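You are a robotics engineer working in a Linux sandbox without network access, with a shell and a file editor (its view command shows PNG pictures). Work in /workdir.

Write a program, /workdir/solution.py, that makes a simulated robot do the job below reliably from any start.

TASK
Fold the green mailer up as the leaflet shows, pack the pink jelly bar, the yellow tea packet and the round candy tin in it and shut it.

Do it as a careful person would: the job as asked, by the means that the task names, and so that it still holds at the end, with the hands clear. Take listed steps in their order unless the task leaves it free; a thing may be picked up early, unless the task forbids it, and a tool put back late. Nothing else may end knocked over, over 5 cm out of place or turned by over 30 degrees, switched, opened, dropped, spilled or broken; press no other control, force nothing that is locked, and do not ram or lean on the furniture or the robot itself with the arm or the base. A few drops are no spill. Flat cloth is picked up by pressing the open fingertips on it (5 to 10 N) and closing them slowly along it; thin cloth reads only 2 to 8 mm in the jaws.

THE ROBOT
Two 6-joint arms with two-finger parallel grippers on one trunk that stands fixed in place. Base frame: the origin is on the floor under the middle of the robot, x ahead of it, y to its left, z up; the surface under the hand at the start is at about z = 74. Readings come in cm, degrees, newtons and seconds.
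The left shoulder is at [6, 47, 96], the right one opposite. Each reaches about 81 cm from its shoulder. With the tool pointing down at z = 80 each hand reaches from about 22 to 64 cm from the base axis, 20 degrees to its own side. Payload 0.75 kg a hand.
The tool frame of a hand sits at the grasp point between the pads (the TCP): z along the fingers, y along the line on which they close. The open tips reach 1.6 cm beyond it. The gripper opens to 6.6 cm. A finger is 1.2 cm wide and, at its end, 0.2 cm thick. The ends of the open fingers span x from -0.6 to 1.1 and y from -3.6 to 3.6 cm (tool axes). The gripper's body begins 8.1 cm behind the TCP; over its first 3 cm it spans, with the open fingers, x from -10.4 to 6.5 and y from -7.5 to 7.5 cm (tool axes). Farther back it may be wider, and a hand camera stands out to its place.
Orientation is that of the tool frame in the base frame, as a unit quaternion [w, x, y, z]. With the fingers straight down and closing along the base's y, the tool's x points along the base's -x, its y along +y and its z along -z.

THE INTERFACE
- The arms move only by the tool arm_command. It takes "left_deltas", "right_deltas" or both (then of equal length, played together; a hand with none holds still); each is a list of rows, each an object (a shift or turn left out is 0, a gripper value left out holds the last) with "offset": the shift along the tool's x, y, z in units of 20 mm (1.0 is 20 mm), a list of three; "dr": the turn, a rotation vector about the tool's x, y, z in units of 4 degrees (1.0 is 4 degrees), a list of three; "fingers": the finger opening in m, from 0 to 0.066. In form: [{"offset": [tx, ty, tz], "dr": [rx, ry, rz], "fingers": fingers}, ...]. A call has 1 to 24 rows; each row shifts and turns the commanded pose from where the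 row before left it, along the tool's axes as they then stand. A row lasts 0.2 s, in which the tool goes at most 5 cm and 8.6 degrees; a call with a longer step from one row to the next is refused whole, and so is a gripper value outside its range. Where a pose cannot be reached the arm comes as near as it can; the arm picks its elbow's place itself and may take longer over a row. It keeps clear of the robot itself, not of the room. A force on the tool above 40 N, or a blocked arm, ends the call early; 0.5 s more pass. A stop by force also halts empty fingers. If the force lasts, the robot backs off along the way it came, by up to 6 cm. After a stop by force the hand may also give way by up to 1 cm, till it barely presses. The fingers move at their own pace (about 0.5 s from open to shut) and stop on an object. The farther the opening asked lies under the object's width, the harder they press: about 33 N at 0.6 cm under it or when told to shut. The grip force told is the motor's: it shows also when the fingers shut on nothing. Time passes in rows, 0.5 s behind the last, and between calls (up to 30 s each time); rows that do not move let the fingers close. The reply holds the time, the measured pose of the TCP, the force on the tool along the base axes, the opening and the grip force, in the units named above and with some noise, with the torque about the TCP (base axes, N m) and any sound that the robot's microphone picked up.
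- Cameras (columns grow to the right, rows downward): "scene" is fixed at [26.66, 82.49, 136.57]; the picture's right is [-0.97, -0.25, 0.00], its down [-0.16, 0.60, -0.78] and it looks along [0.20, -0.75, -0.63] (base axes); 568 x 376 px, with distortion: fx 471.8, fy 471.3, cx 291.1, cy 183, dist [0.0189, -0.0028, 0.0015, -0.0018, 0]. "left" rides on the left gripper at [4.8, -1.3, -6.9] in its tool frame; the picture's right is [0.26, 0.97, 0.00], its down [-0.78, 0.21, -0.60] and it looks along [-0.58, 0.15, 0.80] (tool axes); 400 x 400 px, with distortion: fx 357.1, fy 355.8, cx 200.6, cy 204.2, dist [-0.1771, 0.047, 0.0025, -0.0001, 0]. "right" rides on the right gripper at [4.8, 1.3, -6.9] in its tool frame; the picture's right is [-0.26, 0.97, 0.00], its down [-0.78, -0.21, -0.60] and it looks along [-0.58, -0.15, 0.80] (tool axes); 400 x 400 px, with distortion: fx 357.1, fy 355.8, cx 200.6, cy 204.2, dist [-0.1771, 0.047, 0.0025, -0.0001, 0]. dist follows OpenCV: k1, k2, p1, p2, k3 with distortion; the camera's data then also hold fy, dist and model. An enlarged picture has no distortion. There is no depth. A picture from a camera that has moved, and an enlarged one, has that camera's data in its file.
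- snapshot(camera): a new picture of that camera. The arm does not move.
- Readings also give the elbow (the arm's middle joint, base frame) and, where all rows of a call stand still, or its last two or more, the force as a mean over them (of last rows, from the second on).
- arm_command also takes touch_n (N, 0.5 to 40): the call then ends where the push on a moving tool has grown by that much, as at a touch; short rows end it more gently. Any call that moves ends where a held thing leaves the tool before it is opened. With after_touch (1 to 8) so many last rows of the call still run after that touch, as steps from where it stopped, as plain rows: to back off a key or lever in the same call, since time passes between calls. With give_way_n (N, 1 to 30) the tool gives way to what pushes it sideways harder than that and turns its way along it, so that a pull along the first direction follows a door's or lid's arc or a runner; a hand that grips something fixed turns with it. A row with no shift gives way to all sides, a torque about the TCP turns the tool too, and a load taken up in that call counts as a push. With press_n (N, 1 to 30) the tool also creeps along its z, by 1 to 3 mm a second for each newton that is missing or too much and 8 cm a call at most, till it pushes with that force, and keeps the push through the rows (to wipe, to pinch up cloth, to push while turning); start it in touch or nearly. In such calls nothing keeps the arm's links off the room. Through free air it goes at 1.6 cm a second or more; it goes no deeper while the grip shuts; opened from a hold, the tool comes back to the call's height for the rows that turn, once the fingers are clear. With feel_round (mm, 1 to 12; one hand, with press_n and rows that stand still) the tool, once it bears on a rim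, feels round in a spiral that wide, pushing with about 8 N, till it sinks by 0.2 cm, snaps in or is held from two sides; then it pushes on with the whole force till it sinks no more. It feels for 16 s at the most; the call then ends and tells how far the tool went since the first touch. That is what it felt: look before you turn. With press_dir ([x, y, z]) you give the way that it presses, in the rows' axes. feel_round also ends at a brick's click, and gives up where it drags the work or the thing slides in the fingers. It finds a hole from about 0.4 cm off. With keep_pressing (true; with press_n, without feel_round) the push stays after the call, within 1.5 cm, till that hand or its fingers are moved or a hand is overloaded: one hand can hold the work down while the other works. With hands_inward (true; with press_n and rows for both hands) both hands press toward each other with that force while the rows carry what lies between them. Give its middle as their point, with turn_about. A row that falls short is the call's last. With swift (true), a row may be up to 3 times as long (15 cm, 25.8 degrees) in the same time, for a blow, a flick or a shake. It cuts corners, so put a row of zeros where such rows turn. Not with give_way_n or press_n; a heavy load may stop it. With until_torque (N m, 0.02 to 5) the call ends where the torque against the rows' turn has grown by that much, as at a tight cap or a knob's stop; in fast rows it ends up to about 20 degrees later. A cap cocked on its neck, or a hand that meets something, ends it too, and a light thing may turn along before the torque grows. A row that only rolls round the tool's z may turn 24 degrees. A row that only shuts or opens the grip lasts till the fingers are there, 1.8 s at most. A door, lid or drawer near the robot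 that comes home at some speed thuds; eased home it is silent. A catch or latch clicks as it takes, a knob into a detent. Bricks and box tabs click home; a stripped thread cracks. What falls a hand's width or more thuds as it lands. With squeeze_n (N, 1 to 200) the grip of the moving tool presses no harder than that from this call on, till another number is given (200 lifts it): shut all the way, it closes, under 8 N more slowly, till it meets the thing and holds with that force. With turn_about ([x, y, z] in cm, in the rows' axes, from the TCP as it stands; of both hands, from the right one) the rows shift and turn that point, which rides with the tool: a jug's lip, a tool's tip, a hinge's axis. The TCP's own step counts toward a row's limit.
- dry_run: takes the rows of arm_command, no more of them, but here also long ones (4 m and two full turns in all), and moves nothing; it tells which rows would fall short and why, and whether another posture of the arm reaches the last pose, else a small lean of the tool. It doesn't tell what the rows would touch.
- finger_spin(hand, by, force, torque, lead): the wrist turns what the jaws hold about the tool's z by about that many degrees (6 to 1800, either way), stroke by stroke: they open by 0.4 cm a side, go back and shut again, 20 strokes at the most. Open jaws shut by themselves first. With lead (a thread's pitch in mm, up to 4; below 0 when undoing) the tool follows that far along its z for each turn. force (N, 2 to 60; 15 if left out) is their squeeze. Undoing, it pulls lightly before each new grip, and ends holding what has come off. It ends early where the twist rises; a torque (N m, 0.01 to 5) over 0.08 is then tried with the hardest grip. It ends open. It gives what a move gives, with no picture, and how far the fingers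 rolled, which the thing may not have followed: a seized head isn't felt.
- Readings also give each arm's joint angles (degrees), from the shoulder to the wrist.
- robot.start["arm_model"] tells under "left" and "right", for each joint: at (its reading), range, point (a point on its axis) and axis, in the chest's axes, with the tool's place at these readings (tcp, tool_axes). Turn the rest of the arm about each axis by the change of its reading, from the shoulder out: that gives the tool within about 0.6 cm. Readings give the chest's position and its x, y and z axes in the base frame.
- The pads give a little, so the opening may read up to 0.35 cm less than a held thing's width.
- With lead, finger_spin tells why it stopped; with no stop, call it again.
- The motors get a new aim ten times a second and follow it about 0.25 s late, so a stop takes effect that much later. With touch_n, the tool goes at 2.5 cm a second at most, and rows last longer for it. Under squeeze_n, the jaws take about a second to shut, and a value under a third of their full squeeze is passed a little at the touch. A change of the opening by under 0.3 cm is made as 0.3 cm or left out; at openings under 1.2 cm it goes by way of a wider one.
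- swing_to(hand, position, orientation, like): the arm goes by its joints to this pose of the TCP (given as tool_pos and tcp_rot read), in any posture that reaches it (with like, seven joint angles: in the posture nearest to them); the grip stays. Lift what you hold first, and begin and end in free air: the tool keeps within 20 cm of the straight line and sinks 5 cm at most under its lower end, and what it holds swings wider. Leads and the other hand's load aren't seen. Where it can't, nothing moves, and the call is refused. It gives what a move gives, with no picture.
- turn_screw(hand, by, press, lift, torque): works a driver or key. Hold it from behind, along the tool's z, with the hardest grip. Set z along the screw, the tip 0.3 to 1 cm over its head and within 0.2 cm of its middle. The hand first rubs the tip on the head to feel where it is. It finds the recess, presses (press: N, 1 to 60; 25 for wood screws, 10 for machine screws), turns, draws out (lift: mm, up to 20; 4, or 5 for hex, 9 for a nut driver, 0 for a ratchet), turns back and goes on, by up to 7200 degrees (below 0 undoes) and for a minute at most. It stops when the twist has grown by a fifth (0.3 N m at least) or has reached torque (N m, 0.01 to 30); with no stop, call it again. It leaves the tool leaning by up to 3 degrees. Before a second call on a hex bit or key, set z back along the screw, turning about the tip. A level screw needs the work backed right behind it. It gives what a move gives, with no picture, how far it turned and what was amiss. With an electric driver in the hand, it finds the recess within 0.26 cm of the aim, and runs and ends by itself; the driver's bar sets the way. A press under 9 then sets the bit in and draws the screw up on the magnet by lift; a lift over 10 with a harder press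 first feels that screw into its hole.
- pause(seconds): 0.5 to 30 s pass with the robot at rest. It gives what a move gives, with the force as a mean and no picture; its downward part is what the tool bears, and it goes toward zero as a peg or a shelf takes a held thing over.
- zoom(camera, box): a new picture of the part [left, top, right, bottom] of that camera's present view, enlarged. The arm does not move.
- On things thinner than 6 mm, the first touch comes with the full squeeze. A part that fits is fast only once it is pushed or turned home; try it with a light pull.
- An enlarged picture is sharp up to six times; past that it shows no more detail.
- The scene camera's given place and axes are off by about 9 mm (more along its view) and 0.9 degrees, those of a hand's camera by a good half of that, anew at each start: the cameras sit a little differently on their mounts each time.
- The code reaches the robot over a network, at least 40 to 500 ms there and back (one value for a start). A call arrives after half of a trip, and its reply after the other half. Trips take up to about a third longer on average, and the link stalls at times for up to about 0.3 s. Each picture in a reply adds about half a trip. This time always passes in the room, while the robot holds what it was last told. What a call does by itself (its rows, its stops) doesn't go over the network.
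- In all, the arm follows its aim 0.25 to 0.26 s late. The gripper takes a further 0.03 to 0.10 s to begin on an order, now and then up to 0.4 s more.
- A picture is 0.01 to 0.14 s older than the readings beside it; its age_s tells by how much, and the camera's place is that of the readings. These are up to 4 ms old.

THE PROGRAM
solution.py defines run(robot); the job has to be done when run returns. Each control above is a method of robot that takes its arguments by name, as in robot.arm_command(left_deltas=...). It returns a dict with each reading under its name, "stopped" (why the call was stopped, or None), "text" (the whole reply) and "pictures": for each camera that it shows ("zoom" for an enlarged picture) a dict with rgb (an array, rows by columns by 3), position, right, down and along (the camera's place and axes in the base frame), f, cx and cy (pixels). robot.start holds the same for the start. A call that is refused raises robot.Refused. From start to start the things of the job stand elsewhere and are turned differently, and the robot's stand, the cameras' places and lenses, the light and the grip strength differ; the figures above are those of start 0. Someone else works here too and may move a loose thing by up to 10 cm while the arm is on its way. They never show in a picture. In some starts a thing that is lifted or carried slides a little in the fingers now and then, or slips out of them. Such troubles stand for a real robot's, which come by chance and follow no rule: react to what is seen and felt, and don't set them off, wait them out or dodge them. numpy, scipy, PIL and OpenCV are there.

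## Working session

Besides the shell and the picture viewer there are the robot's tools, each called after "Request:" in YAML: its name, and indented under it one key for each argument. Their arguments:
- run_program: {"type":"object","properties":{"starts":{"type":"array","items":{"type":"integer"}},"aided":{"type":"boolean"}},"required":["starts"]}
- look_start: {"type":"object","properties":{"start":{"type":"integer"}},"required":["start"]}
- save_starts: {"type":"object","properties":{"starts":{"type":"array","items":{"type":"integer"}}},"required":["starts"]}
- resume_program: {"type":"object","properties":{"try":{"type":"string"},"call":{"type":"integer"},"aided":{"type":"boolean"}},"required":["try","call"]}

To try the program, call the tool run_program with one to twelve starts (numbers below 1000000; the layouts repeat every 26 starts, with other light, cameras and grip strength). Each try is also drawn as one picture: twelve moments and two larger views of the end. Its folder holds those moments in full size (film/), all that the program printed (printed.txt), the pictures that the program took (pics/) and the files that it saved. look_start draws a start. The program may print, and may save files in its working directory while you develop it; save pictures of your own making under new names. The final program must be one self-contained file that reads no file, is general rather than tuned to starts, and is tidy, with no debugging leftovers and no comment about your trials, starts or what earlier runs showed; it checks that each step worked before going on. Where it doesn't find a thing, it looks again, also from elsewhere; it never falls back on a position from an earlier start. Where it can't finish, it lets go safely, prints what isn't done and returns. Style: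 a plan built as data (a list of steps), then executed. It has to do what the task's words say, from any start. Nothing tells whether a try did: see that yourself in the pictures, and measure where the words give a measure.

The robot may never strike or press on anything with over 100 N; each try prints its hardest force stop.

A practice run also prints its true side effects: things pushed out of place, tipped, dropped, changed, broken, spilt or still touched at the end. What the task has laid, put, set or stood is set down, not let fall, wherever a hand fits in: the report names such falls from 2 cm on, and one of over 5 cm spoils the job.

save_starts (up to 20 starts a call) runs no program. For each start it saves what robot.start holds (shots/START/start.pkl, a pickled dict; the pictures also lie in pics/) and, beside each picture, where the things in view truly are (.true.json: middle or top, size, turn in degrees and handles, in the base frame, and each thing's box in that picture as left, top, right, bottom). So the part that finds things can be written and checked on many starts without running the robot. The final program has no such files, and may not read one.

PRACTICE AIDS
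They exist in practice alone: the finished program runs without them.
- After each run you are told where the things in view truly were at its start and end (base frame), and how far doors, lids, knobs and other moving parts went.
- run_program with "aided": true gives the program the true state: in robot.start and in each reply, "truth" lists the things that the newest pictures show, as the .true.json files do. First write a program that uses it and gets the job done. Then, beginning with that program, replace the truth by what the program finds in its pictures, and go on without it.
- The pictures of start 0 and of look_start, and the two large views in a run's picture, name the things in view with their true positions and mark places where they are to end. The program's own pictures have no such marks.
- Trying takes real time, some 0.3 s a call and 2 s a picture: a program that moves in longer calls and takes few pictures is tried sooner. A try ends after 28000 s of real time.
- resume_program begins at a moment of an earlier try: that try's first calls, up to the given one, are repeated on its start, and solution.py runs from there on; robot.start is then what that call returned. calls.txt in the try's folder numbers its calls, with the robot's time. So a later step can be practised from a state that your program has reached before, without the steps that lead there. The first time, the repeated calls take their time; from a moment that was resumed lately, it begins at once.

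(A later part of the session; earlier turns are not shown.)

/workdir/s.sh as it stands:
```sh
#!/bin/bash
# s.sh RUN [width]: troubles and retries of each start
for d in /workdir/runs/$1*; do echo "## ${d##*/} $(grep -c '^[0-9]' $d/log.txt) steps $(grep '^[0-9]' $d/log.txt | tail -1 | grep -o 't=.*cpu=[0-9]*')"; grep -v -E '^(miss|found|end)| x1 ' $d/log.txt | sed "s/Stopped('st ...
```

Request:
run_program:
  starts: [10,43,38,49,48,39,51,28,50,31]
  aided: true

```text
start 10: the program ran to its end; ended at 1060 s after 498 calls; force stops 1, the hardest at 40 N; side effects: none; picture: runs/067_start10/film.png
truly, at the start (base frame, cm): green mailer middle [30.9, 19.2, 74.1], turned -100.0 degrees; pink jelly bar middle [37.1, -17.4, 75.8], turned -93.0 degrees; green mailer inside top [31.3, 19.1, 74.3], turned -100.0 degrees; yellow tea packet middle [44.7, -17.8, 75.8], turned -93.0 degrees; round candy tin middle [28.7, -17.1, 75.8], turned -93.0 degrees; preserves board middle [36.5, -17.4, 74.4], turned -93.0 degrees; green mailer right inner wall middle [27.7, 1.8, 74.1], turned to -0.0 degrees (shut 90.0, open 0.0); green mailer back wall middle [38.8, 17.7, 74.1], turned to -0.0 degrees (shut 90.0, open 0.0); green mailer right outer wall middle [28.9, 8.1, 74.1], turned to -0.0 degrees (shut 90.0, open 0.0); green mailer right wall top middle [28.3, 4.9, 74.1], turned to -0.0 degrees (shut 90.0, open 0.0); green mailer front wall middle [23.0, 20.6, 74.1], turned to -0.0 degrees (shut 90.0, open 0.0); green mailer right back ear middle [36.9, 7.7, 74.1], turned to 0.0 degrees (shut 90.0, open 0.0); green mailer right front ear middle [21.3, 10.5, 74.1], turned to -0.0 degrees (shut 90.0, open 0.0); green mailer left outer wall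 middle [32.9, 30.3, 74.1], turned to -0.0 degrees (shut 90.0, open 0.0); green mailer left back ear middle [40.5, 27.8, 74.1], turned to 0.0 degrees (shut 90.0, open 0.0); green mailer lid middle [46.6, 16.3, 74.1], turned to -0.0 degrees (shut 90.0, open 0.0)
truly, at the end (base frame, cm): green mailer middle [38.7, 6.5, 74.1], turned -61.0 degrees; preserves board middle [36.5, -17.4, 74.4], turned -93.0 degrees; napkin middle [41.1, 72.0, 75.6], its own corners [[32.4, 76.1, 74.5], [43.9, 80.6, 74.6], [46.9, 65.7, 77.3], [39.6, 62.8, 74.4]], 37% lying open; green mailer right front ear middle [40.0, -1.9, 76.9], turned to 89.5 degrees (shut 90.0, open 0.0); green mailer right wall top middle [42.6, -0.5, 80.0], turned to 78.9 degrees (shut 90.0, open 0.0); green mailer right outer wall middle [42.8, -0.8, 77.1], turned to 89.6 degrees (shut 90.0, open 0.0); green mailer right inner wall middle [42.4, -0.2, 77.3], turned to 100.3 degrees (shut 90.0, open 0.0); green mailer right lid wing middle [42.3, 0.3, 77.6], turned to 92.3 degrees (shut 90.0, open 0.0); green mailer front wall middle [34.2, 4.0, 77.0], turned to 89.2 degrees (shut 90.0, open 0.0); green mailer tuck flap middle [34.4, 4.1, 76.9], turned to 88.1 degrees (shut 90.0, open 0.0); green mailer left wall top middle [34.9, 13.5, 80.0], turned to 79.5 degrees (shut 90.0, open 0.0); green mailer lid middle [38.8, 6.5, 79.7], turned to 91.5 degrees (shut 90.0, open 0.0); green mailer left outer wall middle [34.7, 13.8, 77.1], turned to 89.6 degrees (shut 90.0, open 0.0); green mailer left inner wall middle [35.0, 13.2, 77.3], turned to 99.7 degrees (shut 90.0, open 0.0); green mailer left lid wing middle [35.4, 12.8, 77.6], turned to 92.7 degrees (shut 90.0, open 0.0)
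truly, parts that move: green mailer right inner wall turns from 90 (shut) to 0 (open) degrees: -0 at the start, -0 to 113.3 on the way, 100.3 at the end; green mailer back wall turns from 90 (shut) to 0 (open) degrees: -0 at the start, -0 to 155.2 on the way, 91.2 at the end; green mailer right outer wall turns from 90 (shut) to 0 (open) degrees: -0 at the start, -0.6 to 90.4 on the way, 89.6 at the end; green mailer right wall top turns from 90 (shut) to 0 (open) degrees: -0 at the start, -0.7 to 98.6 on the way, 78.9 at the end; green mailer front wall turns from 90 (shut) to 0 (open) degrees: -0 at the start, -0 to 138.5 on the way, 89.2 at the end; green mailer right back ear turns from 90 (shut) to 0 (open) degrees: 0 at the start, -55.8 to 167 on the way, 89.5 at the end; green mailer right front ear turns from 90 (shut) to 0 (open) degrees: -0 at the start, -6.2 to 172 on the way, 89.5 at the end; green mailer left outer wall turns from 90 (shut) to 0 (open) degrees: -0 at the start, -0.1 to 90.4 on the way, 89.6 at the end

start 43: the program ran to its end; ended at 752 s after 372 calls; force stops 0; side effects: gift board was pushed out of place; picture: runs/067_start43/film.png
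truly, at the start (base frame, cm): green mailer middle [32.2, 21.2, 74.1], turned -63.0 degrees; pink jelly bar middle [40.0, -9.1, 75.8], turned -85.0 degrees; green mailer inside top [32.6, 21.4, 74.3], turned -63.0 degrees; yellow tea packet middle [47.6, -8.5, 75.8], turned -85.0 degrees; round candy tin middle [31.6, -9.8, 75.8], turned -85.0 degrees; preserves board middle [39.4, -9.1, 74.4], turned -85.0 degrees; green mailer right inner wall middle [40.2, 5.5, 74.1], turned to -0.0 degrees (shut 90.0, open 0.0); green mailer right wall top middle [38.8, 8.3, 74.1], turned to -0.0 degrees (shut 90.0, open 0.0); green mailer right front ear middle [29.8, 8.5, 74.1], turned to -0.0 degrees (shut 90.0, open 0.0); green mailer right outer wall middle [37.3, 11.2, 74.1], turned to -0.0 degrees (shut 90.0, open 0.0); green mailer back wall middle [39.4, 24.8, 74.1], turned to -0.0 degrees (shut 90.0, open 0.0); green mailer left outer wall middle [27.1, 31.2, 74.1], turned to -0.0 degrees (shut 90.0, open 0.0); green mailer left back ear middle [34.6, 33.9, 74.1], turned to 0.0 degrees (shut 90.0, open 0.0); green mailer front wall middle [25.1, 17.6, 74.1], turned to -0.0 degrees (shut 90.0, open 0.0); green mailer left wall top middle [25.7, 34.1, 74.1], turned to -0.0 degrees (shut 90.0, open 0.0); green mailer left front ear middle [20.5, 26.8, 74.1], turned to -0.0 degrees (shut 90.0, open 0.0)
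truly, at the end (base frame, cm): green mailer middle [34.1, -7.3, 74.1], turned -105.0 degrees; pink jelly bar middle [43.7, -35.1, 75.8], turned -105.0 degrees; green mailer inside top [34.5, -7.4, 74.3], turned -105.0 degrees; yellow tea packet middle [51.0, -37.0, 75.8], turned -104.0 degrees; round candy tin middle [35.7, -32.7, 75.8], turned -106.0 degrees; green mailer right lid wing middle [37.9, -18.0, 84.9], turned to 0.5 degrees (shut 90.0, open 0.0); green mailer right inner wall middle [29.6, -23.7, 77.5], turned to -1.3 degrees (shut 90.0, open 0.0); green mailer right wall top middle [30.4, -20.8, 76.4], turned to -1.6 degrees (shut 90.0, open 0.0); green mailer tuck flap middle [41.3, -9.3, 92.3], turned to -1.0 degrees (shut 90.0, open 0.0); green mailer right front ear middle [27.5, -13.8, 77.7], turned to 88.8 degrees (shut 90.0, open 0.0); green mailer right outer wall middle [31.2, -17.9, 75.2], turned to 21.9 degrees (shut 90.0, open 0.0); green mailer right back ear middle [35.1, -15.8, 77.2], turned to 91.4 degrees (shut 90.0, open 0.0); green mailer lid middle [40.4, -9.0, 84.9], turned to 0.0 degrees (shut 90.0, open 0.0); preserves board middle [43.0, -35.2, 74.4], turned -105.0 degrees; green mailer back wall middle [39.4, -8.7, 77.0], turned to 82.7 degrees (shut 90.0, open 0.0); green mailer front wall middle [27.7, -5.5, 76.6], turned to 59.0 degrees (shut 90.0, open 0.0)
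truly, parts that move: green mailer right inner wall turns from 90 (shut) to 0 (open) degrees: -0 at the start, -1.3 to 1 on the way, -1.3 at the end; green mailer right wall top turns from 90 (shut) to 0 (open) degrees: -0 at the start, -1.6 to 0.5 on the way, -1.6 at the end; green mailer right front ear turns from 90 (shut) to 0 (open) degrees: -0 at the start, -0 to 169.3 on the way, 88.8 at the end; green mailer right outer wall turns from 90 (shut) to 0 (open) degrees: -0 at the start, -1.4 to 67.5 on the way, 21.9 at the end; green mailer back wall turns from 90 (shut) to 0 (open) degrees: -0 at the start, -0 to 155.4 on the way, 82.7 at the end; green mailer left outer wall turns from 90 (shut) to 0 (open) degrees: -0 at the start, -0.4 to 1.8 on the way, 0.5 at the end; green mailer left back ear turns from 90 (shut) to 0 (open) degrees: 0 at the start, -24.6 to 167.5 on the way, 86.8 at the end; green mailer front wall turns from 90 (shut) to 0 (open) degrees: -0 at the start, -0 to 126.5 on the way, 59 at the end

start 38: the program ran to its end; ended at 953 s after 429 calls; force stops 2, the hardest at 40 N; side effects: none; picture: runs/067_start38/film.png
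truly, at the start (base frame, cm): green mailer middle [32.1, 24.5, 74.1], turned -94.0 degrees; pink jelly bar middle [38.0, -12.9, 75.8], turned -115.0 degrees; green mailer inside top [32.5, 24.5, 74.3], turned -94.0 degrees; yellow tea packet middle [44.9, -16.0, 75.8], turned -115.0 degrees; round candy tin middle [30.4, -9.4, 75.8], turned -115.0 degrees; preserves board middle [37.5, -12.6, 74.4], turned -115.0 degrees; green mailer left back ear middle [40.7, 34.1, 74.1], turned to 0.0 degrees (shut 90.0, open 0.0); green mailer back wall middle [40.1, 23.9, 74.1], turned to -0.0 degrees (shut 90.0, open 0.0); green mailer right inner wall middle [30.7, 6.9, 74.1], turned to -0.0 degrees (shut 90.0, open 0.0); green mailer left lid wing middle [48.7, 32.5, 74.1], turned to 0.0 degrees (shut 90.0, open 0.0); green mailer left outer wall middle [32.9, 35.7, 74.1], turned to -0.0 degrees (shut 90.0, open 0.0); green mailer lid middle [48.0, 23.3, 74.1], turned to -0.0 degrees (shut 90.0, open 0.0); green mailer left wall top middle [33.2, 38.9, 74.1], turned to -0.0 degrees (shut 90.0, open 0.0); green mailer left inner wall middle [33.4, 42.1, 74.1], turned to -0.0 degrees (shut 90.0, open 0.0); green mailer right wall top middle [31.0, 10.0, 74.1], turned to -0.0 degrees (shut 90.0, open 0.0); green mailer left front ear middle [25.0, 35.3, 74.1], turned to -0.0 degrees (shut 90.0, open 0.0)
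truly, at the end (base frame, cm): green mailer middle [46.1, 3.5, 74.1], turned -51.0 degrees; pink jelly bar middle [45.1, 6.3, 75.2], turned 40.0 degrees; green mailer inside top [46.4, 3.8, 74.3], turned -51.0 degrees; yellow tea packet middle [44.9, -16.0, 75.8], turned -115.0 degrees; round candy tin middle [30.4, -9.4, 75.8], turned -115.0 degrees; preserves board middle [37.5, -12.6, 74.4], turned -115.0 degrees; green mailer right front ear middle [48.9, -4.6, 76.9], turned to 89.4 degrees (shut 90.0, open 0.0); green mailer right wall top middle [51.2, -2.7, 80.0], turned to 82.3 degrees (shut 90.0, open 0.0); green mailer right outer wall middle [51.4, -3.0, 77.1], turned to 89.6 degrees (shut 90.0, open 0.0); green mailer right inner wall middle [50.9, -2.4, 77.2], turned to 96.9 degrees (shut 90.0, open 0.0); green mailer front wall middle [42.1, 0.2, 77.0], turned to 89.1 degrees (shut 90.0, open 0.0); green mailer right lid wing middle [56.7, 0.1, 84.9], turned to 0.5 degrees (shut 90.0, open 0.0); green mailer lid middle [50.9, 7.4, 84.9], turned to -10.2 degrees (shut 90.0, open 0.0); green mailer back wall middle [50.1, 6.8, 77.1], turned to 89.3 degrees (shut 90.0, open 0.0); green mailer tuck flap middle [52.0, 8.3, 92.2], turned to -0.9 degrees (shut 90.0, open 0.0); green mailer left front ear middle [38.8, 7.9, 76.9], turned to 89.4 degrees (shut 90.0, open 0.0)
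truly, parts that move: green mailer left back ear turns from 90 (shut) to 0 (open) degrees: 0 at the start, -30.8 to 166.8 on the way, 89.4 at the end; green mailer back wall turns from 90 (shut) to 0 (open) degrees: -0 at the start, -0 to 154.2 on the way, 89.3 at the end; green mailer right inner wall turns from 90 (shut) to 0 (open) degrees: -0 at the start, -0 to 108.4 on the way, 96.9 at the end; green mailer left lid wing turns from 90 (shut) to 0 (open) degrees: 0 at the start, 0 to 16.2 on the way, 10 at the end; green mailer left outer wall turns from 90 (shut) to 0 (open) degrees: -0 at the start, -0 to 90.4 on the way, 89.6 at the end; green mailer lid turns from 90 (shut) to 0 (open) degrees: -0 at the start, -28.3 to 15 on the way, -10.2 at the end; green mailer left wall top turns from 90 (shut) to 0 (open) degrees: -0 at the start, -0.2 to 99.3 on the way, 81 at the end; green mailer left inner wall turns from 90 (shut) to 0 (open) degrees: -0 at the start, -0.1 to 109.4 on the way, 98.2 at the end

start 49: the program ran to its end; ended at 1161 s after 540 calls; force stops 2, the hardest at 40 N; side effects: none; picture: runs/067_start49/film.png
truly, at the start (base frame, cm): green mailer middle [33.1, 18.1, 74.1], turned -107.0 degrees; pink jelly bar middle [36.6, -12.6, 75.8], turned -66.0 degrees; green mailer inside top [33.5, 18.0, 74.3], turned -107.0 degrees; yellow tea packet middle [43.6, -9.4, 75.8], turned -66.0 degrees; round candy tin middle [29.0, -16.0, 75.8], turned -66.0 degrees; green mailer back wall middle [40.9, 15.8, 74.1], turned to -0.0 degrees (shut 90.0, open 0.0); green mailer left outer wall middle [36.4, 28.9, 74.1], turned to -0.0 degrees (shut 90.0, open 0.0); green mailer left back ear middle [43.7, 25.6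, 74.1], turned to 0.0 degrees (shut 90.0, open 0.0); green mailer front wall middle [25.5, 20.5, 74.1], turned to -0.0 degrees (shut 90.0, open 0.0); green mailer left wall top middle [37.4, 32.0, 74.1], turned to -0.0 degrees (shut 90.0, open 0.0); green mailer left front ear middle [28.6, 30.2, 74.1], turned to -0.0 degrees (shut 90.0, open 0.0); green mailer left inner wall middle [38.3, 35.0, 74.1], turned to -0.0 degrees (shut 90.0, open 0.0); green mailer lid middle [48.4, 13.5, 74.1], turned to -0.0 degrees (shut 90.0, open 0.0); green mailer right outer wall middle [29.9, 7.4, 74.1], turned to -0.0 degrees (shut 90.0, open 0.0); green mailer right back ear middle [37.7, 6.0, 74.1], turned to 0.0 degrees (shut 90.0, open 0.0); green mailer left lid wing middle [51.1, 22.4, 74.1], turned to 0.0 degrees (shut 90.0, open 0.0)
truly, at the end (base frame, cm): preserves board middle [36.1, -12.8, 74.4], turned -66.0 degrees; green mailer left wall top middle [34.9, 18.2, 80.0], turned to 79.9 degrees (shut 90.0, open 0.0); green mailer left outer wall middle [34.7, 18.5, 77.1], turned to 89.6 degrees (shut 90.0, open 0.0); green mailer left inner wall middle [35.0, 17.9, 77.3], turned to 99.2 degrees (shut 90.0, open 0.0); green mailer left lid wing middle [35.3, 17.5, 77.6], turned to 91.4 degrees (shut 90.0, open 0.0); green mailer right wall top middle [41.5, 3.6, 80.0], turned to 79.2 degrees (shut 90.0, open 0.0); green mailer right outer wall middle [41.6, 3.3, 77.1], turned to 89.6 degrees (shut 90.0, open 0.0); green mailer right inner wall middle [41.3, 3.9, 77.3], turned to 100.0 degrees (shut 90.0, open 0.0)
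truly, parts that move: green mailer back wall turns from 90 (shut) to 0 (open) degrees: -0 at the start, -0.1 to 152.6 on the way, 91.3 at the end; green mailer left outer wall turns from 90 (shut) to 0 (open) degrees: -0 at the start, -0 to 90.4 on the way, 89.6 at the end; green mailer left back ear turns from 90 (shut) to 0 (open) degrees: 0 at the start, -26.9 to 168.6 on the way, 89.5 at the end; green mailer front wall turns from 90 (shut) to 0 (open) degrees: -0 at the start, -0 to 134.9 on the way, 89.1 at the end; green mailer left wall top turns from 90 (shut) to 0 (open) degrees: -0 at the start, -0.1 to 99.4 on the way, 79.9 at the end; green mailer left front ear turns from 90 (shut) to 0 (open) degrees: -0 at the start, -1.4 to 168.8 on the way, 89.4 at the end; green mailer left inner wall turns from 90 (shut) to 0 (open) degrees: -0 at the start, -0.1 to 110.4 on the way, 99.2 at the end; green mailer lid turns from 90 (shut) to 0 (open) degrees: -0 at the start, -32.7 to 91.4 on the way, 91.3 at the end

start 48: the program ran to its end; ended at 1090 s after 519 calls; force stops 0; side effects: none; picture: runs/067_start48/film.png
truly, at the start (base frame, cm): green mailer middle [29.1, 9.3, 74.1], turned -122.0 degrees; pink jelly bar middle [36.6, -19.5, 75.8], turned -90.0 degrees; green mailer inside top [29.4, 9.1, 74.3], turned -122.0 degrees; yellow tea packet middle [44.2, -19.5, 75.8], turned -90.0 degrees; round candy tin middle [28.2, -19.5, 75.8], turned -90.0 degrees; green mailer back wall middle [35.9, 5.0, 74.1], turned to -0.0 degrees (shut 90.0, open 0.0); green mailer left back ear middle [41.3, 13.7, 74.1], turned to 0.0 degrees (shut 90.0, open 0.0); green mailer lid middle [42.6, 0.7, 74.1], turned to -0.0 degrees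 (shut 90.0, open 0.0); green mailer right back ear middle [30.3, -3.6, 74.1], turned to 0.0 degrees (shut 90.0, open 0.0); green mailer left outer wall middle [35.1, 18.8, 74.1], turned to -0.0 degrees (shut 90.0, open 0.0); green mailer right outer wall middle [23.1, -0.2, 74.1], turned to -0.0 degrees (shut 90.0, open 0.0); green mailer left lid wing middle [47.6, 8.6, 74.1], turned to 0.0 degrees (shut 90.0, open 0.0); green mailer front wall middle [22.3, 13.6, 74.1], turned to -0.0 degrees (shut 90.0, open 0.0); green mailer right lid wing middle [37.6, -7.1, 74.1], turned to 0.0 degrees (shut 90.0, open 0.0); green mailer left wall top middle [36.9, 21.5, 74.1], turned to -0.0 degrees (shut 90.0, open 0.0); preserves board middle [36.0, -19.5, 74.4], turned -90.0 degrees
truly, at the end (base frame, cm): green mailer middle [36.6, 2.2, 74.1], turned -61.0 degrees; napkin middle [36.1, 67.0, 75.6], its own corners [[27.4, 71.1, 74.5], [38.9, 75.6, 74.6], [41.9, 60.7, 77.3], [34.6, 57.8, 74.4]], 37% lying open; preserves board middle [36.0, -19.5, 74.4], turned -90.0 degrees; green mailer right wall top middle [40.6, -4.8, 80.0], turned to 82.8 degrees (shut 90.0, open 0.0); green mailer right outer wall middle [40.7, -5.1, 77.1], turned to 89.6 degrees (shut 90.0, open 0.0); green mailer right inner wall middle [40.4, -4.4, 77.2], turned to 96.5 degrees (shut 90.0, open 0.0); green mailer right lid wing middle [40.2, -3.9, 77.6], turned to 92.9 degrees (shut 90.0, open 0.0); green mailer front wall middle [32.1, -0.3, 77.0], turned to 89.1 degrees (shut 90.0, open 0.0); green mailer tuck flap middle [32.4, -0.2, 76.9], turned to 88.2 degrees (shut 90.0, open 0.0); green mailer lid middle [36.7, 2.2, 79.7], turned to 91.4 degrees (shut 90.0, open 0.0); green mailer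 back wall middle [41.1, 4.7, 77.1], turned to 91.3 degrees (shut 90.0, open 0.0); green mailer left wall top middle [32.7, 9.2, 80.0], turned to 79.6 degrees (shut 90.0, open 0.0); green mailer left lid wing middle [33.2, 8.4, 77.6], turned to 93.0 degrees (shut 90.0, open 0.0)
truly, parts that move: green mailer back wall turns from 90 (shut) to 0 (open) degrees: -0 at the start, -2.2 to 155.2 on the way, 91.3 at the end; green mailer left back ear turns from 90 (shut) to 0 (open) degrees: 0 at the start, -41 to 169 on the way, 89.5 at the end; green mailer lid turns from 90 (shut) to 0 (open) degrees: -0 at the start, -35.2 to 91.4 on the way, 91.4 at the end; green mailer right back ear turns from 90 (shut) to 0 (open) degrees: 0 at the start, -51.5 to 163.5 on the way, 89.5 at the end; green mailer left outer wall turns from 90 (shut) to 0 (open) degrees: -0 at the start, -0.1 to 90.4 on the way, 89.6 at the end; green mailer right outer wall turns from 90 (shut) to 0 (open) degrees: -0 at the start, -0.1 to 90.4 on the way, 89.6 at the end; green mailer left lid wing turns from 90 (shut) to 0 (open) degrees: 0 at the start, 0 to 172 on the way, 93 at the end; green mailer front wall turns from 90 (shut) to 0 (open) degrees: -0 at the start, -0 to 137.3 on the way, 89.1 at the end

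start 39: the program ran to its end; ended at 1136 s after 464 calls; force stops 7, the hardest at 40 N; side effects: none; picture: runs/067_start39/film.png
truly, at the start (base frame, cm): green mailer middle [33.6, 23.8, 74.1], turned -129.0 degrees; pink jelly bar middle [37.5, -11.3, 75.8], turned -63.0 degrees; green mailer inside top [33.9, 23.6, 74.3], turned -129.0 degrees; yellow tea packet middle [44.3, -7.9, 75.8], turned -63.0 degrees; round candy tin middle [30.0, -15.0, 75.8], turned -63.0 degrees; preserves board middle [36.9, -11.6, 74.4], turned -63.0 degrees; green mailer right lid wing middle [40.2, 6.6, 74.1], turned to 0.0 degrees (shut 90.0, open 0.0); green mailer right back ear middle [33.3, 10.9, 74.1], turned to 0.0 degrees (shut 90.0, open 0.0); green mailer back wall middle [39.9, 18.8, 74.1], turned to -0.0 degrees (shut 90.0, open 0.0); green mailer right inner wall middle [22.5, 10.2, 74.1], turned to -0.0 degrees (shut 90.0, open 0.0); green mailer right outer wall middle [26.5, 15.1, 74.1], turned to -0.0 degrees (shut 90.0, open 0.0); green mailer front wall middle [27.4, 28.9, 74.1], turned to -0.0 degrees (shut 90.0, open 0.0); green mailer left back ear middle [46.2, 26.8, 74.1], turned to 0.0 degrees (shut 90.0, open 0.0); green mailer right wall top middle [24.5, 12.6, 74.1], turned to -0.0 degrees (shut 90.0, open 0.0); green mailer lid middle [46.0, 13.8, 74.1], turned to -0.0 degrees (shut 90.0, open 0.0); green mailer left outer wall middle [40.7, 32.6, 74.1], turned to -0.0 degrees (shut 90.0, open 0.0)
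truly, at the end (base frame, cm): green mailer middle [35.7, 5.6, 74.1], turned -138.0 degrees; pink jelly bar middle [37.5, -11.3, 75.8], turned -63.0 degrees; green mailer inside top [35.9, 5.4, 74.3], turned -138.0 degrees; yellow tea packet middle [44.3, -7.9, 75.8], turned -63.0 degrees; round candy tin middle [30.0, -15.0, 75.8], turned -63.0 degrees; green mailer right lid wing middle [32.5, -4.8, 85.0], turned to 0.6 degrees (shut 90.0, open 0.0); preserves board middle [36.9, -11.6, 74.4], turned -63.0 degrees; green mailer right inner wall middle [27.7, -1.5, 81.9], turned to 1.5 degrees (shut 90.0, open 0.0); green mailer tuck flap middle [39.7, 1.2, 92.4], turned to -0.8 degrees (shut 90.0, open 0.0); green mailer right wall top middle [26.9, -2.3, 79.0], turned to 60.0 degrees (shut 90.0, open 0.0); green mailer right back ear middle [31.8, -1.9, 77.0], turned to 91.8 degrees (shut 90.0, open 0.0); green mailer lid middle [39.5, 1.4, 84.9], turned to 0.8 degrees (shut 90.0, open 0.0); green mailer right outer wall middle [28.1, -1.2, 76.4], turned to 50.7 degrees (shut 90.0, open 0.0); green mailer right front ear middle [27.1, 3.2, 77.5], turned to 88.9 degrees (shut 90.0, open 0.0); green mailer back wall middle [39.2, 1.7, 77.1], turned to 86.9 degrees (shut 90.0, open 0.0)
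truly, parts that move: green mailer right lid wing turns from 90 (shut) to 0 (open) degrees: 0 at the start, 0 to 0.8 on the way, 0.6 at the end; green mailer right back ear turns from 90 (shut) to 0 (open) degrees: 0 at the start, -48.5 to 168.5 on the way, 91.8 at the end; green mailer back wall turns from 90 (shut) to 0 (open) degrees: -0 at the start, -0.1 to 153.1 on the way, 86.9 at the end; green mailer right inner wall turns from 90 (shut) to 0 (open) degrees: -0 at the start, -0 to 9.8 on the way, 1.5 at the end; green mailer right outer wall turns from 90 (shut) to 0 (open) degrees: -0 at the start, -0.2 to 91.1 on the way, 50.7 at the end; green mailer front wall turns from 90 (shut) to 0 (open) degrees: -0 at the start, -0 to 137.9 on the way, 70.7 at the end; green mailer left back ear turns from 90 (shut) to 0 (open) degrees: 0 at the start, -29 to 168.6 on the way, 87.6 at the end; green mailer right wall top turns from 90 (shut) to 0 (open) degrees: -0 at the start, -0.6 to 102.8 on the way, 60 at the end

start 51: the program ran to its end; ended at 1163 s after 542 calls; force stops 2, the hardest at 40 N; side effects: none; picture: runs/067_start51/film.png
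truly, at the start (base frame, cm): green mailer middle [42.3, 19.7, 74.1], turned -95.0 degrees; pink jelly bar middle [52.1, -11.4, 75.8], turned -74.0 degrees; green mailer inside top [42.7, 19.6, 74.3], turned -95.0 degrees; yellow tea packet middle [59.4, -9.4, 75.8], turned -74.0 degrees; round candy tin middle [44.0, -13.7, 75.8], turned -74.0 degrees; green mailer right inner wall middle [40.7, 2.1, 74.1], turned to -0.0 degrees (shut 90.0, open 0.0); green mailer right front ear middle [33.5, 10.2, 74.1], turned to -0.0 degrees (shut 90.0, open 0.0); green mailer front wall middle [34.3, 20.4, 74.1], turned to -0.0 degrees (shut 90.0, open 0.0); green mailer right wall top middle [41.0, 5.2, 74.1], turned to -0.0 degrees (shut 90.0, open 0.0); preserves board middle [51.5, -11.6, 74.4], turned -74.0 degrees; green mailer right outer wall middle [41.3, 8.4, 74.1], turned to -0.0 degrees (shut 90.0, open 0.0); green mailer left front ear middle [35.4, 30.6, 74.1], turned to -0.0 degrees (shut 90.0, open 0.0); green mailer right back ear middle [49.2, 8.7, 74.1], turned to 0.0 degrees (shut 90.0, open 0.0); green mailer back wall middle [50.4, 18.9, 74.1], turned to -0.0 degrees (shut 90.0, open 0.0); green mailer left outer wall middle [43.4, 30.9, 74.1], turned to -0.0 degrees (shut 90.0, open 0.0); green mailer left wall top middle [43.7, 34.1, 74.1], turned to -0.0 degrees (shut 90.0, open 0.0)
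truly, at the end (base frame, cm): green mailer middle [38.5, 8.0, 74.1], turned -60.0 degrees; preserves board middle [51.5, -11.6, 74.4], turned -74.0 degrees; green mailer right front ear middle [40.0, -0.4, 76.9], turned to 89.5 degrees (shut 90.0, open 0.0); green mailer right wall top middle [42.5, 1.0, 80.0], turned to 79.7 degrees (shut 90.0, open 0.0); napkin middle [51.1, 72.0, 75.6], its own corners [[42.4, 76.1, 74.5], [53.9, 80.6, 74.6], [56.9, 65.7, 77.3], [49.6, 62.8, 74.4]], 37% lying open; green mailer right outer wall middle [42.7, 0.7, 77.1], turned to 89.6 degrees (shut 90.0, open 0.0); green mailer right inner wall middle [42.3, 1.3, 77.3], turned to 99.4 degrees (shut 90.0, open 0.0); green mailer right lid wing middle [42.1, 1.8, 77.7], turned to 91.8 degrees (shut 90.0, open 0.0); green mailer left wall top middle [34.5, 14.9, 80.0], turned to 79.7 degrees (shut 90.0, open 0.0); green mailer front wall middle [34.0, 5.4, 77.0], turned to 89.2 degrees (shut 90.0, open 0.0); green mailer left outer wall middle [34.4, 15.2, 77.1], turned to 89.6 degrees (shut 90.0, open 0.0); green mailer tuck flap middle [34.3, 5.5, 77.0], turned to 88.6 degrees (shut 90.0, open 0.0); green mailer left inner wall middle [34.7, 14.6, 77.3], turned to 99.5 degrees (shut 90.0, open 0.0); green mailer left lid wing middle [35.1, 14.2, 77.7], turned to 92.9 degrees (shut 90.0, open 0.0); green mailer lid middle [38.5, 8.0, 79.8], turned to 91.0 degrees (shut 90.0, open 0.0)
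truly, parts that move: green mailer right inner wall turns from 90 (shut) to 0 (open) degrees: -0 at the start, -0 to 111.5 on the way, 99.4 at the end; green mailer right front ear turns from 90 (shut) to 0 (open) degrees: -0 at the start, -4.8 to 165.4 on the way, 89.5 at the end; green mailer front wall turns from 90 (shut) to 0 (open) degrees: -0 at the start, -0 to 137.6 on the way, 89.2 at the end; green mailer right wall top turns from 90 (shut) to 0 (open) degrees: -0 at the start, -0.7 to 97.7 on the way, 79.7 at the end; green mailer right outer wall turns from 90 (shut) to 0 (open) degrees: -0 at the start, -0.8 to 90.4 on the way, 89.6 at the end; green mailer left front ear turns from 90 (shut) to 0 (open) degrees: -0 at the start, -4.8 to 168.8 on the way, 89.5 at the end; green mailer right back ear turns from 90 (shut) to 0 (open) degrees: 0 at the start, -56.5 to 164 on the way, 89.5 at the end; green mailer back wall turns from 90 (shut) to 0 (open) degrees: -0 at the start, -0 to 155 on the way, 91.2 at the end

start 28: the program ran to its end; ended at 1149 s after 510 calls; force stops 0; side effects: none; picture: runs/067_start28/film.png
truly, at the start (base frame, cm): green mailer middle [36.0, 22.9, 74.1], turned -85.0 degrees; pink jelly bar middle [39.7, -14.1, 75.8], turned -79.0 degrees; green mailer inside top [36.4, 23.0, 74.3], turned -85.0 degrees; yellow tea packet middle [47.1, -12.7, 75.8], turned -79.0 degrees; round candy tin middle [31.4, -15.7, 75.8], turned -79.0 degrees; green mailer back wall middle [44.1, 23.6, 74.1], turned to -0.0 degrees (shut 90.0, open 0.0); green mailer left back ear middle [43.1, 33.8, 74.1], turned to 0.0 degrees (shut 90.0, open 0.0); green mailer left outer wall middle [35.1, 34.2, 74.1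], turned to -0.0 degrees (shut 90.0, open 0.0); green mailer lid middle [51.9, 24.3, 74.1], turned to -0.0 degrees (shut 90.0, open 0.0); green mailer right back ear middle [44.7, 13.4, 74.1], turned to 0.0 degrees (shut 90.0, open 0.0); green mailer left lid wing middle [51.2, 33.5, 74.1], turned to 0.0 degrees (shut 90.0, open 0.0); green mailer left wall top middle [34.8, 37.4, 74.1], turned to -0.0 degrees (shut 90.0, open 0.0); green mailer front wall middle [28.0, 22.3, 74.1], turned to -0.0 degrees (shut 90.0, open 0.0); green mailer right outer wall middle [37.0, 11.7, 74.1], turned to -0.0 degrees (shut 90.0, open 0.0); green mailer left front ear middle [27.3, 32.5, 74.1], turned to -0.0 degrees (shut 90.0, open 0.0); green mailer right lid wing middle [52.7, 15.0, 74.1], turned to 0.0 degrees (shut 90.0, open 0.0)
truly, at the end (base frame, cm): preserves board middle [39.0, -14.3, 74.4], turned -79.0 degrees; napkin middle [41.1, 72.0, 75.6], its own corners [[32.4, 76.1, 74.5], [43.9, 80.6, 74.6], [46.9, 65.7, 77.3], [39.6, 62.8, 74.4]], 37% lying open; green mailer right wall top middle [40.7, -0.1, 80.0], turned to 80.7 degrees (shut 90.0, open 0.0); green mailer right outer wall middle [40.9, -0.4, 77.1], turned to 89.6 degrees (shut 90.0, open 0.0); green mailer right inner wall middle [40.6, 0.3, 77.2], turned to 98.5 degrees (shut 90.0, open 0.0); green mailer left wall top middle [34.4, 14.6, 80.0], turned to 81.0 degrees (shut 90.0, open 0.0); green mailer front wall middle [32.8, 5.2, 77.0], turned to 89.2 degrees (shut 90.0, open 0.0); green mailer left outer wall middle [34.2, 14.9, 77.1], turned to 89.6 degrees (shut 90.0, open 0.0); green mailer left inner wall middle [34.5, 14.3, 77.2], turned to 98.2 degrees (shut 90.0, open 0.0); green mailer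 left lid wing middle [34.8, 13.9, 77.6], turned to 91.9 degrees (shut 90.0, open 0.0); green mailer lid middle [37.6, 7.3, 79.7], turned to 91.4 degrees (shut 90.0, open 0.0)
truly, parts that move: green mailer back wall turns from 90 (shut) to 0 (open) degrees: -0 at the start, -0 to 155.9 on the way, 91.3 at the end; green mailer left back ear turns from 90 (shut) to 0 (open) degrees: 0 at the start, -28.8 to 168 on the way, 89.5 at the end; green mailer left outer wall turns from 90 (shut) to 0 (open) degrees: -0 at the start, -0 to 90.4 on the way, 89.6 at the end; green mailer lid turns from 90 (shut) to 0 (open) degrees: -0 at the start, -36 to 91.4 on the way, 91.4 at the end; green mailer right back ear turns from 90 (shut) to 0 (open) degrees: 0 at the start, -56.8 to 167.1 on the way, 89.5 at the end; green mailer left lid wing turns from 90 (shut) to 0 (open) degrees: 0 at the start, 0 to 172 on the way, 91.9 at the end; green mailer left wall top turns from 90 (shut) to 0 (open) degrees: -0 at the start, -0.2 to 99.2 on the way, 81 at the end; green mailer front wall turns from 90 (shut) to 0 (open) degrees: -0 at the start, -0 to 139.1 on the way, 89.2 at the end

start 50: the program ran to its end; ended at 540 s after 275 calls; force stops 0; side effects: none; picture: runs/067_start50/film.png
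truly, at the start (base frame, cm): green mailer middle [43.2, 17.4, 74.1], turned -80.0 degrees; pink jelly bar middle [46.6, -9.5, 75.8], turned -90.0 degrees; green mailer inside top [43.6, 17.5, 74.3], turned -80.0 degrees; yellow tea packet middle [54.2, -9.5, 75.8], turned -90.0 degrees; round candy tin middle [38.2, -9.5, 75.8], turned -90.0 degrees; green mailer left outer wall middle [41.2, 28.5, 74.1], turned to -0.0 degrees (shut 90.0, open 0.0); green mailer left front ear middle [33.6, 26.1, 74.1], turned to -0.0 degrees (shut 90.0, open 0.0); green mailer left wall top middle [40.6, 31.7, 74.1], turned to -0.0 degrees (shut 90.0, open 0.0); green mailer left inner wall middle [40.0, 34.8, 74.1], turned to -0.0 degrees (shut 90.0, open 0.0); green mailer left back ear middle [49.1, 28.9, 74.1], turned to 0.0 degrees (shut 90.0, open 0.0); green mailer front wall middle [35.3, 16.0, 74.1], turned to -0.0 degrees (shut 90.0, open 0.0); preserves board middle [46.0, -9.5, 74.4], turned -90.0 degrees; green mailer back wall middle [51.1, 18.9, 74.1], turned to -0.0 degrees (shut 90.0, open 0.0); green mailer right inner wall middle [46.4, 0.1, 74.1], turned to -0.0 degrees (shut 90.0, open 0.0); green mailer right front ear middle [37.3, 5.9, 74.1], turned to -0.0 degrees (shut 90.0, open 0.0); green mailer left lid wing middle [57.2, 29.5, 74.1], turned to 0.0 degrees (shut 90.0, open 0.0)
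truly, at the end (base frame, cm): green mailer middle [41.4, 21.1, 74.1], turned -75.0 degrees; pink jelly bar middle [46.6, -9.5, 75.8], turned -90.0 degrees; green mailer inside top [41.8, 21.2, 74.3], turned -75.0 degrees; yellow tea packet middle [54.2, -9.5, 75.8], turned -90.0 degrees; round candy tin middle [38.2, -9.5, 75.8], turned -90.0 degrees; green mailer front wall middle [35.4, 19.5, 76.8], turned to 67.6 degrees (shut 90.0, open 0.0); green mailer left front ear middle [35.4, 27.8, 77.6], turned to 88.0 degrees (shut 90.0, open 0.0); green mailer left back ear middle [42.5, 29.6, 77.1], turned to 90.8 degrees (shut 90.0, open 0.0); green mailer lid middle [47.6, 22.8, 84.9], turned to -0.1 degrees (shut 90.0, open 0.0); green mailer back wall middle [46.7, 22.5, 77.0], turned to 83.7 degrees (shut 90.0, open 0.0); green mailer left outer wall middle [38.5, 32.0, 74.2], turned to 0.6 degrees (shut 90.0, open 0.0); green mailer left lid wing middle [44.9, 31.7, 84.9], turned to 8.3 degrees (shut 90.0, open 0.0); green mailer right front ear middle [38.1, 9.6, 76.7], turned to -0.8 degrees (shut 90.0, open 0.0); green mailer left wall top middle [37.7, 35.1, 74.2], turned to 0.4 degrees (shut 90.0, open 0.0); green mailer tuck flap middle [48.4, 23.0, 92.3], turned to -1.1 degrees (shut 90.0, open 0.0); green mailer right lid wing middle [50.0, 13.8, 84.9], turned to 0.1 degrees (shut 90.0, open 0.0)
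truly, parts that move: green mailer left outer wall turns from 90 (shut) to 0 (open) degrees: -0 at the start, -0.1 to 0.9 on the way, 0.6 at the end; green mailer left front ear turns from 90 (shut) to 0 (open) degrees: -0 at the start, -0.9 to 168.6 on the way, 88 at the end; green mailer left wall top turns from 90 (shut) to 0 (open) degrees: -0 at the start, -0.2 to 0.5 on the way, 0.4 at the end; green mailer left inner wall turns from 90 (shut) to 0 (open) degrees: -0 at the start, -0.1 to 0.1 on the way, 0.1 at the end; green mailer left back ear turns from 90 (shut) to 0 (open) degrees: 0 at the start, -28 to 168.4 on the way, 90.8 at the end; green mailer front wall turns from 90 (shut) to 0 (open) degrees: -0 at the start, -0 to 134.6 on the way, 67.6 at the end; green mailer back wall turns from 90 (shut) to 0 (open) degrees: -0 at the start, -0.1 to 153.2 on the way, 83.7 at the end; green mailer right inner wall turns from 90 (shut) to 0 (open) degrees: -0 at the start, -0 to 1 on the way, 0.5 at the end

start 31: the program ran to its end; ended at 776 s after 331 calls; force stops 2, the hardest at 40 N; side effects: gift board was pushed out of place; picture: runs/067_start31/film.png
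truly, at the start (base frame, cm): green mailer middle [33.8, 18.4, 74.1], turned -59.0 degrees; pink jelly bar middle [33.9, -19.0, 75.8], turned -167.0 degrees; green mailer inside top [34.1, 18.6, 74.3], turned -59.0 degrees; yellow tea packet middle [35.6, -26.4, 75.8], turned -167.0 degrees; round candy tin middle [32.1, -10.8, 75.8], turned -167.0 degrees; green mailer front wall middle [26.9, 14.3, 74.1], turned to -0.0 degrees (shut 90.0, open 0.0); green mailer right front ear middle [32.3, 5.5, 74.1], turned to -0.0 degrees (shut 90.0, open 0.0); green mailer right outer wall middle [39.6, 8.8, 74.1], turned to -0.0 degrees (shut 90.0, open 0.0); green mailer back wall middle [40.7, 22.6, 74.1], turned to -0.0 degrees (shut 90.0, open 0.0); green mailer right wall top middle [41.3, 6.0, 74.1], turned to -0.0 degrees (shut 90.0, open 0.0); green mailer left front ear middle [21.7, 23.1, 74.1], turned to -0.0 degrees (shut 90.0, open 0.0); green mailer right back ear middle [45.9, 13.7, 74.1], turned to 0.0 degrees (shut 90.0, open 0.0); green mailer left outer wall middle [28.0, 28.0, 74.1], turned to -0.0 degrees (shut 90.0, open 0.0); green mailer right inner wall middle [42.9, 3.3, 74.1], turned to -0.0 degrees (shut 90.0, open 0.0); green mailer left back ear middle [35.3, 31.2, 74.1], turned to 0.0 degrees (shut 90.0, open 0.0); green mailer left wall top middle [26.3, 30.8, 74.1], turned to -0.0 degrees (shut 90.0, open 0.0)
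truly, at the end (base frame, cm): green mailer middle [46.4, 5.5, 74.1], turned -62.0 degrees; pink jelly bar middle [35.5, -30.0, 75.8], turned 162.0 degrees; green mailer inside top [46.7, 5.6, 74.3], turned -62.0 degrees; yellow tea packet middle [33.2, -37.2, 75.8], turned 162.0 degrees; round candy tin middle [38.1, -22.0, 75.8], turned 162.0 degrees; preserves board middle [35.7, -29.5, 74.4], turned 162.0 degrees; green mailer right front ear middle [45.6, -6.5, 76.7], turned to -0.1 degrees (shut 90.0, open 0.0); green mailer left inner wall middle [38.1, 21.0, 74.2], turned to 0.0 degrees (shut 90.0, open 0.0); green mailer front wall middle [40.8, 2.5, 76.8], turned to 65.9 degrees (shut 90.0, open 0.0); green mailer right inner wall middle [54.6, -10.1, 74.2], turned to 0.5 degrees (shut 90.0, open 0.0); green mailer right wall top middle [53.2, -7.3, 74.2], turned to -0.5 degrees (shut 90.0, open 0.0); green mailer left wall top middle [39.6, 18.2, 74.2], turned to 0.1 degrees (shut 90.0, open 0.0); green mailer right outer wall middle [51.6, -4.5, 74.2], turned to 0.1 degrees (shut 90.0, open 0.0); green mailer right lid wing middle [56.2, 0.1, 84.9], turned to 0.3 degrees (shut 90.0, open 0.0); green mailer left lid wing middle [47.1, 16.4, 85.0], turned to 10.9 degrees (shut 90.0, open 0.0)
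truly, parts that move: green mailer front wall turns from 90 (shut) to 0 (open) degrees: -0 at the start, -0 to 129.7 on the way, 65.9 at the end; green mailer right front ear turns from 90 (shut) to 0 (open) degrees: -0 at the start, -0.2 to 0.2 on the way, -0.1 at the end; green mailer right outer wall turns from 90 (shut) to 0 (open) degrees: -0 at the start, -0.5 to 1.4 on the way, 0.1 at the end; green mailer back wall turns from 90 (shut) to 0 (open) degrees: -0 at the start, -0.1 to 155.3 on the way, 84.3 at the end; green mailer right wall top turns from 90 (shut) to 0 (open) degrees: -0 at the start, -0.7 to 0.3 on the way, -0.5 at the end; green mailer left front ear turns from 90 (shut) to 0 (open) degrees: -0 at the start, -0.2 to 171.2 on the way, 90 at the end; green mailer right back ear turns from 90 (shut) to 0 (open) degrees: 0 at the start, -56.6 to 0.4 on the way, -26.5 at the end; green mailer left outer wall turns from 90 (shut) to 0 (open) degrees: -0 at the start, -0.1 to 0.7 on the way, 0.4 at the end
```

```bash
cd /workdir && ./s.sh 067 2>&1 | cut -c1-210
```

```text
## 067_start10 21 steps t=1048 cpu=84
 ! 72 40N r row 7 [start_front]
 ! 95 front panel stands at 12 degrees) []
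1 [53] start front walls fold x3 [35 18 13] f=28
## 067_start28 21 steps t=1136 cpu=91
 ! 80 front panel stands at 11 degrees) []
1 [53] start front walls fold x2 [38 18 9] f=27
 ! 247 right outer panel stands at 0 degrees) []
7 [239] start right side walls x2 [38 17 -4] ro=23
## 067_start31 7 steps t=762 cpu=78
 ! 74 40N r row 6 [start_front]
 ! 89 40N r row 6 [start_front]
1 [54] start front walls fold x3 [33 20 20] f=17
 ! 257 Stopped(a hand fell short) [fold_ears, work, hold]
 ! 272 Stopped(a hand fell short) [fold_ears, work, hold]
 ! 288 Stopped(a hand fell short) [fold_ears, work, hold]
 ! 300 Stopped(a hand fell short) [fold_ears, work, hold]
 ! 312 Stopped(a hand fell short) [fold_ears, work, hold]
 ! 324 Stopped(a hand fell short) [fold_ears, work, hold]
6 [246] fold right ears in FAILED [47 5 28] rbe=-30
## 067_start38 14 steps t=916 cpu=105
 ! 73 40N r row 7 [start_front]
 ! 88 40N r row 6 [start_front]
 ! 123 front panel stands at 12 degrees) []
1 [53] start front walls fold x4 [33 19 17] f=27
 ! 414 Stopped(a hand fell short) [pack, carry_in, pick]
 ! 418 tea packet is not found) [pack]
 ! 420 tea packet is not found) [pack]
 ! 422 tea packet is not found) [pack]
 ! 424 tea packet is not found) [pack]
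 ! 426 tea packet is not found) [pack]
13 [408] pack tea packet FAILED [46 4 39] 
## 067_start39 9 steps t=1121 cpu=100
 ! 93 front panel stands at 8 degrees) []
1 [54] start front walls fold x2 [33 20 18] f=25
 ! 213 40N r row 2 [crease_back, follow, follow]
4 [163] fold back wall up x2 [30 23 25] b=89
 ! 311 40N r row 6 [roll_side]
 ! 349 40N r row 8 [roll_side]
 ! 374 40N r row 8 [roll_side]
 ! 399 40N r row 8 [roll_side]
 ! 424 40N r row 7 [roll_side]
 ! 456 40N r row 8 [roll_side]
8 [299] roll right side wall in FAILED [ 35 6 -46] ro=53 rt=8 ri=58
## 067_start43 9 steps t=743 cpu=91
 ! 282 left hand does not reach) [start_side]
 ! 301 right outer panel stands at 15 degrees) []
 ! 306 left hand does not reach) [start_side, hold, take]
 ! 311 left hand does not reach) [start_side, hold, take]
7 [277] start right side walls x5 [ 32 -7 -35] ro=24
 ! 331 left hand does not reach) [roll_side, hold, take]
 ! 348 left hand does not reach) [roll_side, hold, take]
 ! 353 left hand does not reach) [roll_side, hold, take]
 ! 358 left hand does not reach) [roll_side, hold, take]
 ! 363 left hand does not reach) [roll_side, hold, take]
 ! 368 left hand does not reach) [roll_side, hold, take]
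8 [326] roll right side wall in FAILED [ 34 -8 -16] ro=24 rt=-6 ri=-5
## 067_start48 21 steps t=1078 cpu=90
 ! 273 right outer panel stands at 3 degrees) []
7 [265] start right side walls x2 [39 11 -4] ro=26
## 067_start49 21 steps t=1148 cpu=102
 ! 72 40N r row 7 [start_front]
 ! 87 40N r row 6 [start_front]
1 [53] start front walls fold x3 [34 20 14] f=17
 ! 270 left hand does not reach) [fold_ears, work, hold]
6 [264] fold right ears in x2 [ 46 23 -28] rfe=91 rbe=91
## 067_start50 7 steps t=533 cpu=64
 ! 81 front panel stands at 15 degrees) []
1 [53] start front walls fold x2 [41 20 -2] f=17
 ! 215 left hand does not reach) [fold_ears, work, hold]
 ! 237 Stopped(a hand fell short) [fold_ears, work, hold]
 ! 246 left hand finds no free way) [fold_ears, work, hold]
 ! 253 left hand finds no free way) [fold_ears, work, hold]
 ! 260 left hand finds no free way) [fold_ears, work, hold]
 ! 267 left hand finds no free way) [fold_ears, work, hold]
6 [209] fold right ears in FAILED [42 21 15] rbe=-27
## 067_start51 21 steps t=1151 cpu=88
 ! 80 front panel stands at 14 degrees) []
 ! 101 40N r row 8 [start_front]
 ! 117 40N r row 6 [start_front]
1 [53] start front walls fold x4 [45 16 -6] f=33
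```

```bash
cd /workdir && cat t_flick.py | head -40; python t_flick.py 067 2>&1 | cut -c1-200
```

```text
import re,glob,sys
for d in sorted(sum((glob.glob(f'runs/{r}*') for r in sys.argv[1:]),[])):
    try: t=open(d+'/detail.txt').read()
    except: continue
    m=re.search(r'== 1 .*?(== 2 |\Z)',t,re.S)
    if not m: continue
    L=m.group(0).split('\n'); log=open(d+'/log.txt').read()
    miss=re.search(r'miss.*',log)
    out=[]
    for i,l in enumerate(L):
        a=re.search(r' to r \[\s*(-1[12]\.\d*)\s+(\S+)\s+(\S+?)\s*\]',l)
        if a and i+2<len(L):
            def p(l):
                b=re.search(r' r \[(.*?)\] w\S+ \[(.*?)\]',l); f=re.search(r'fw=(-?\d+)',l)
                return ([round(float(x),1) for x in b.group(1).split()], [int(x) for x in b.group(2).split()], int(f.group(1)) if f else 0) if b else None
            p0,p1,p2=p(l),p(L[i+1]),p(L[i+2])
            if p1 and p2: out.append(f"z0 {p0[0][2]} x{p1[0][0]} z{p1[0][2]} f{p1[1][0]},{p1[1][2]} a{p1[2]} >{p2[2]}")
    print(d[5:].replace('_start','/'), ' | '.join(out))
067/10 
067/28 
067/31 
067/38 
067/39 
067/43 
067/48 
067/49 
067/50 
067/51 
```

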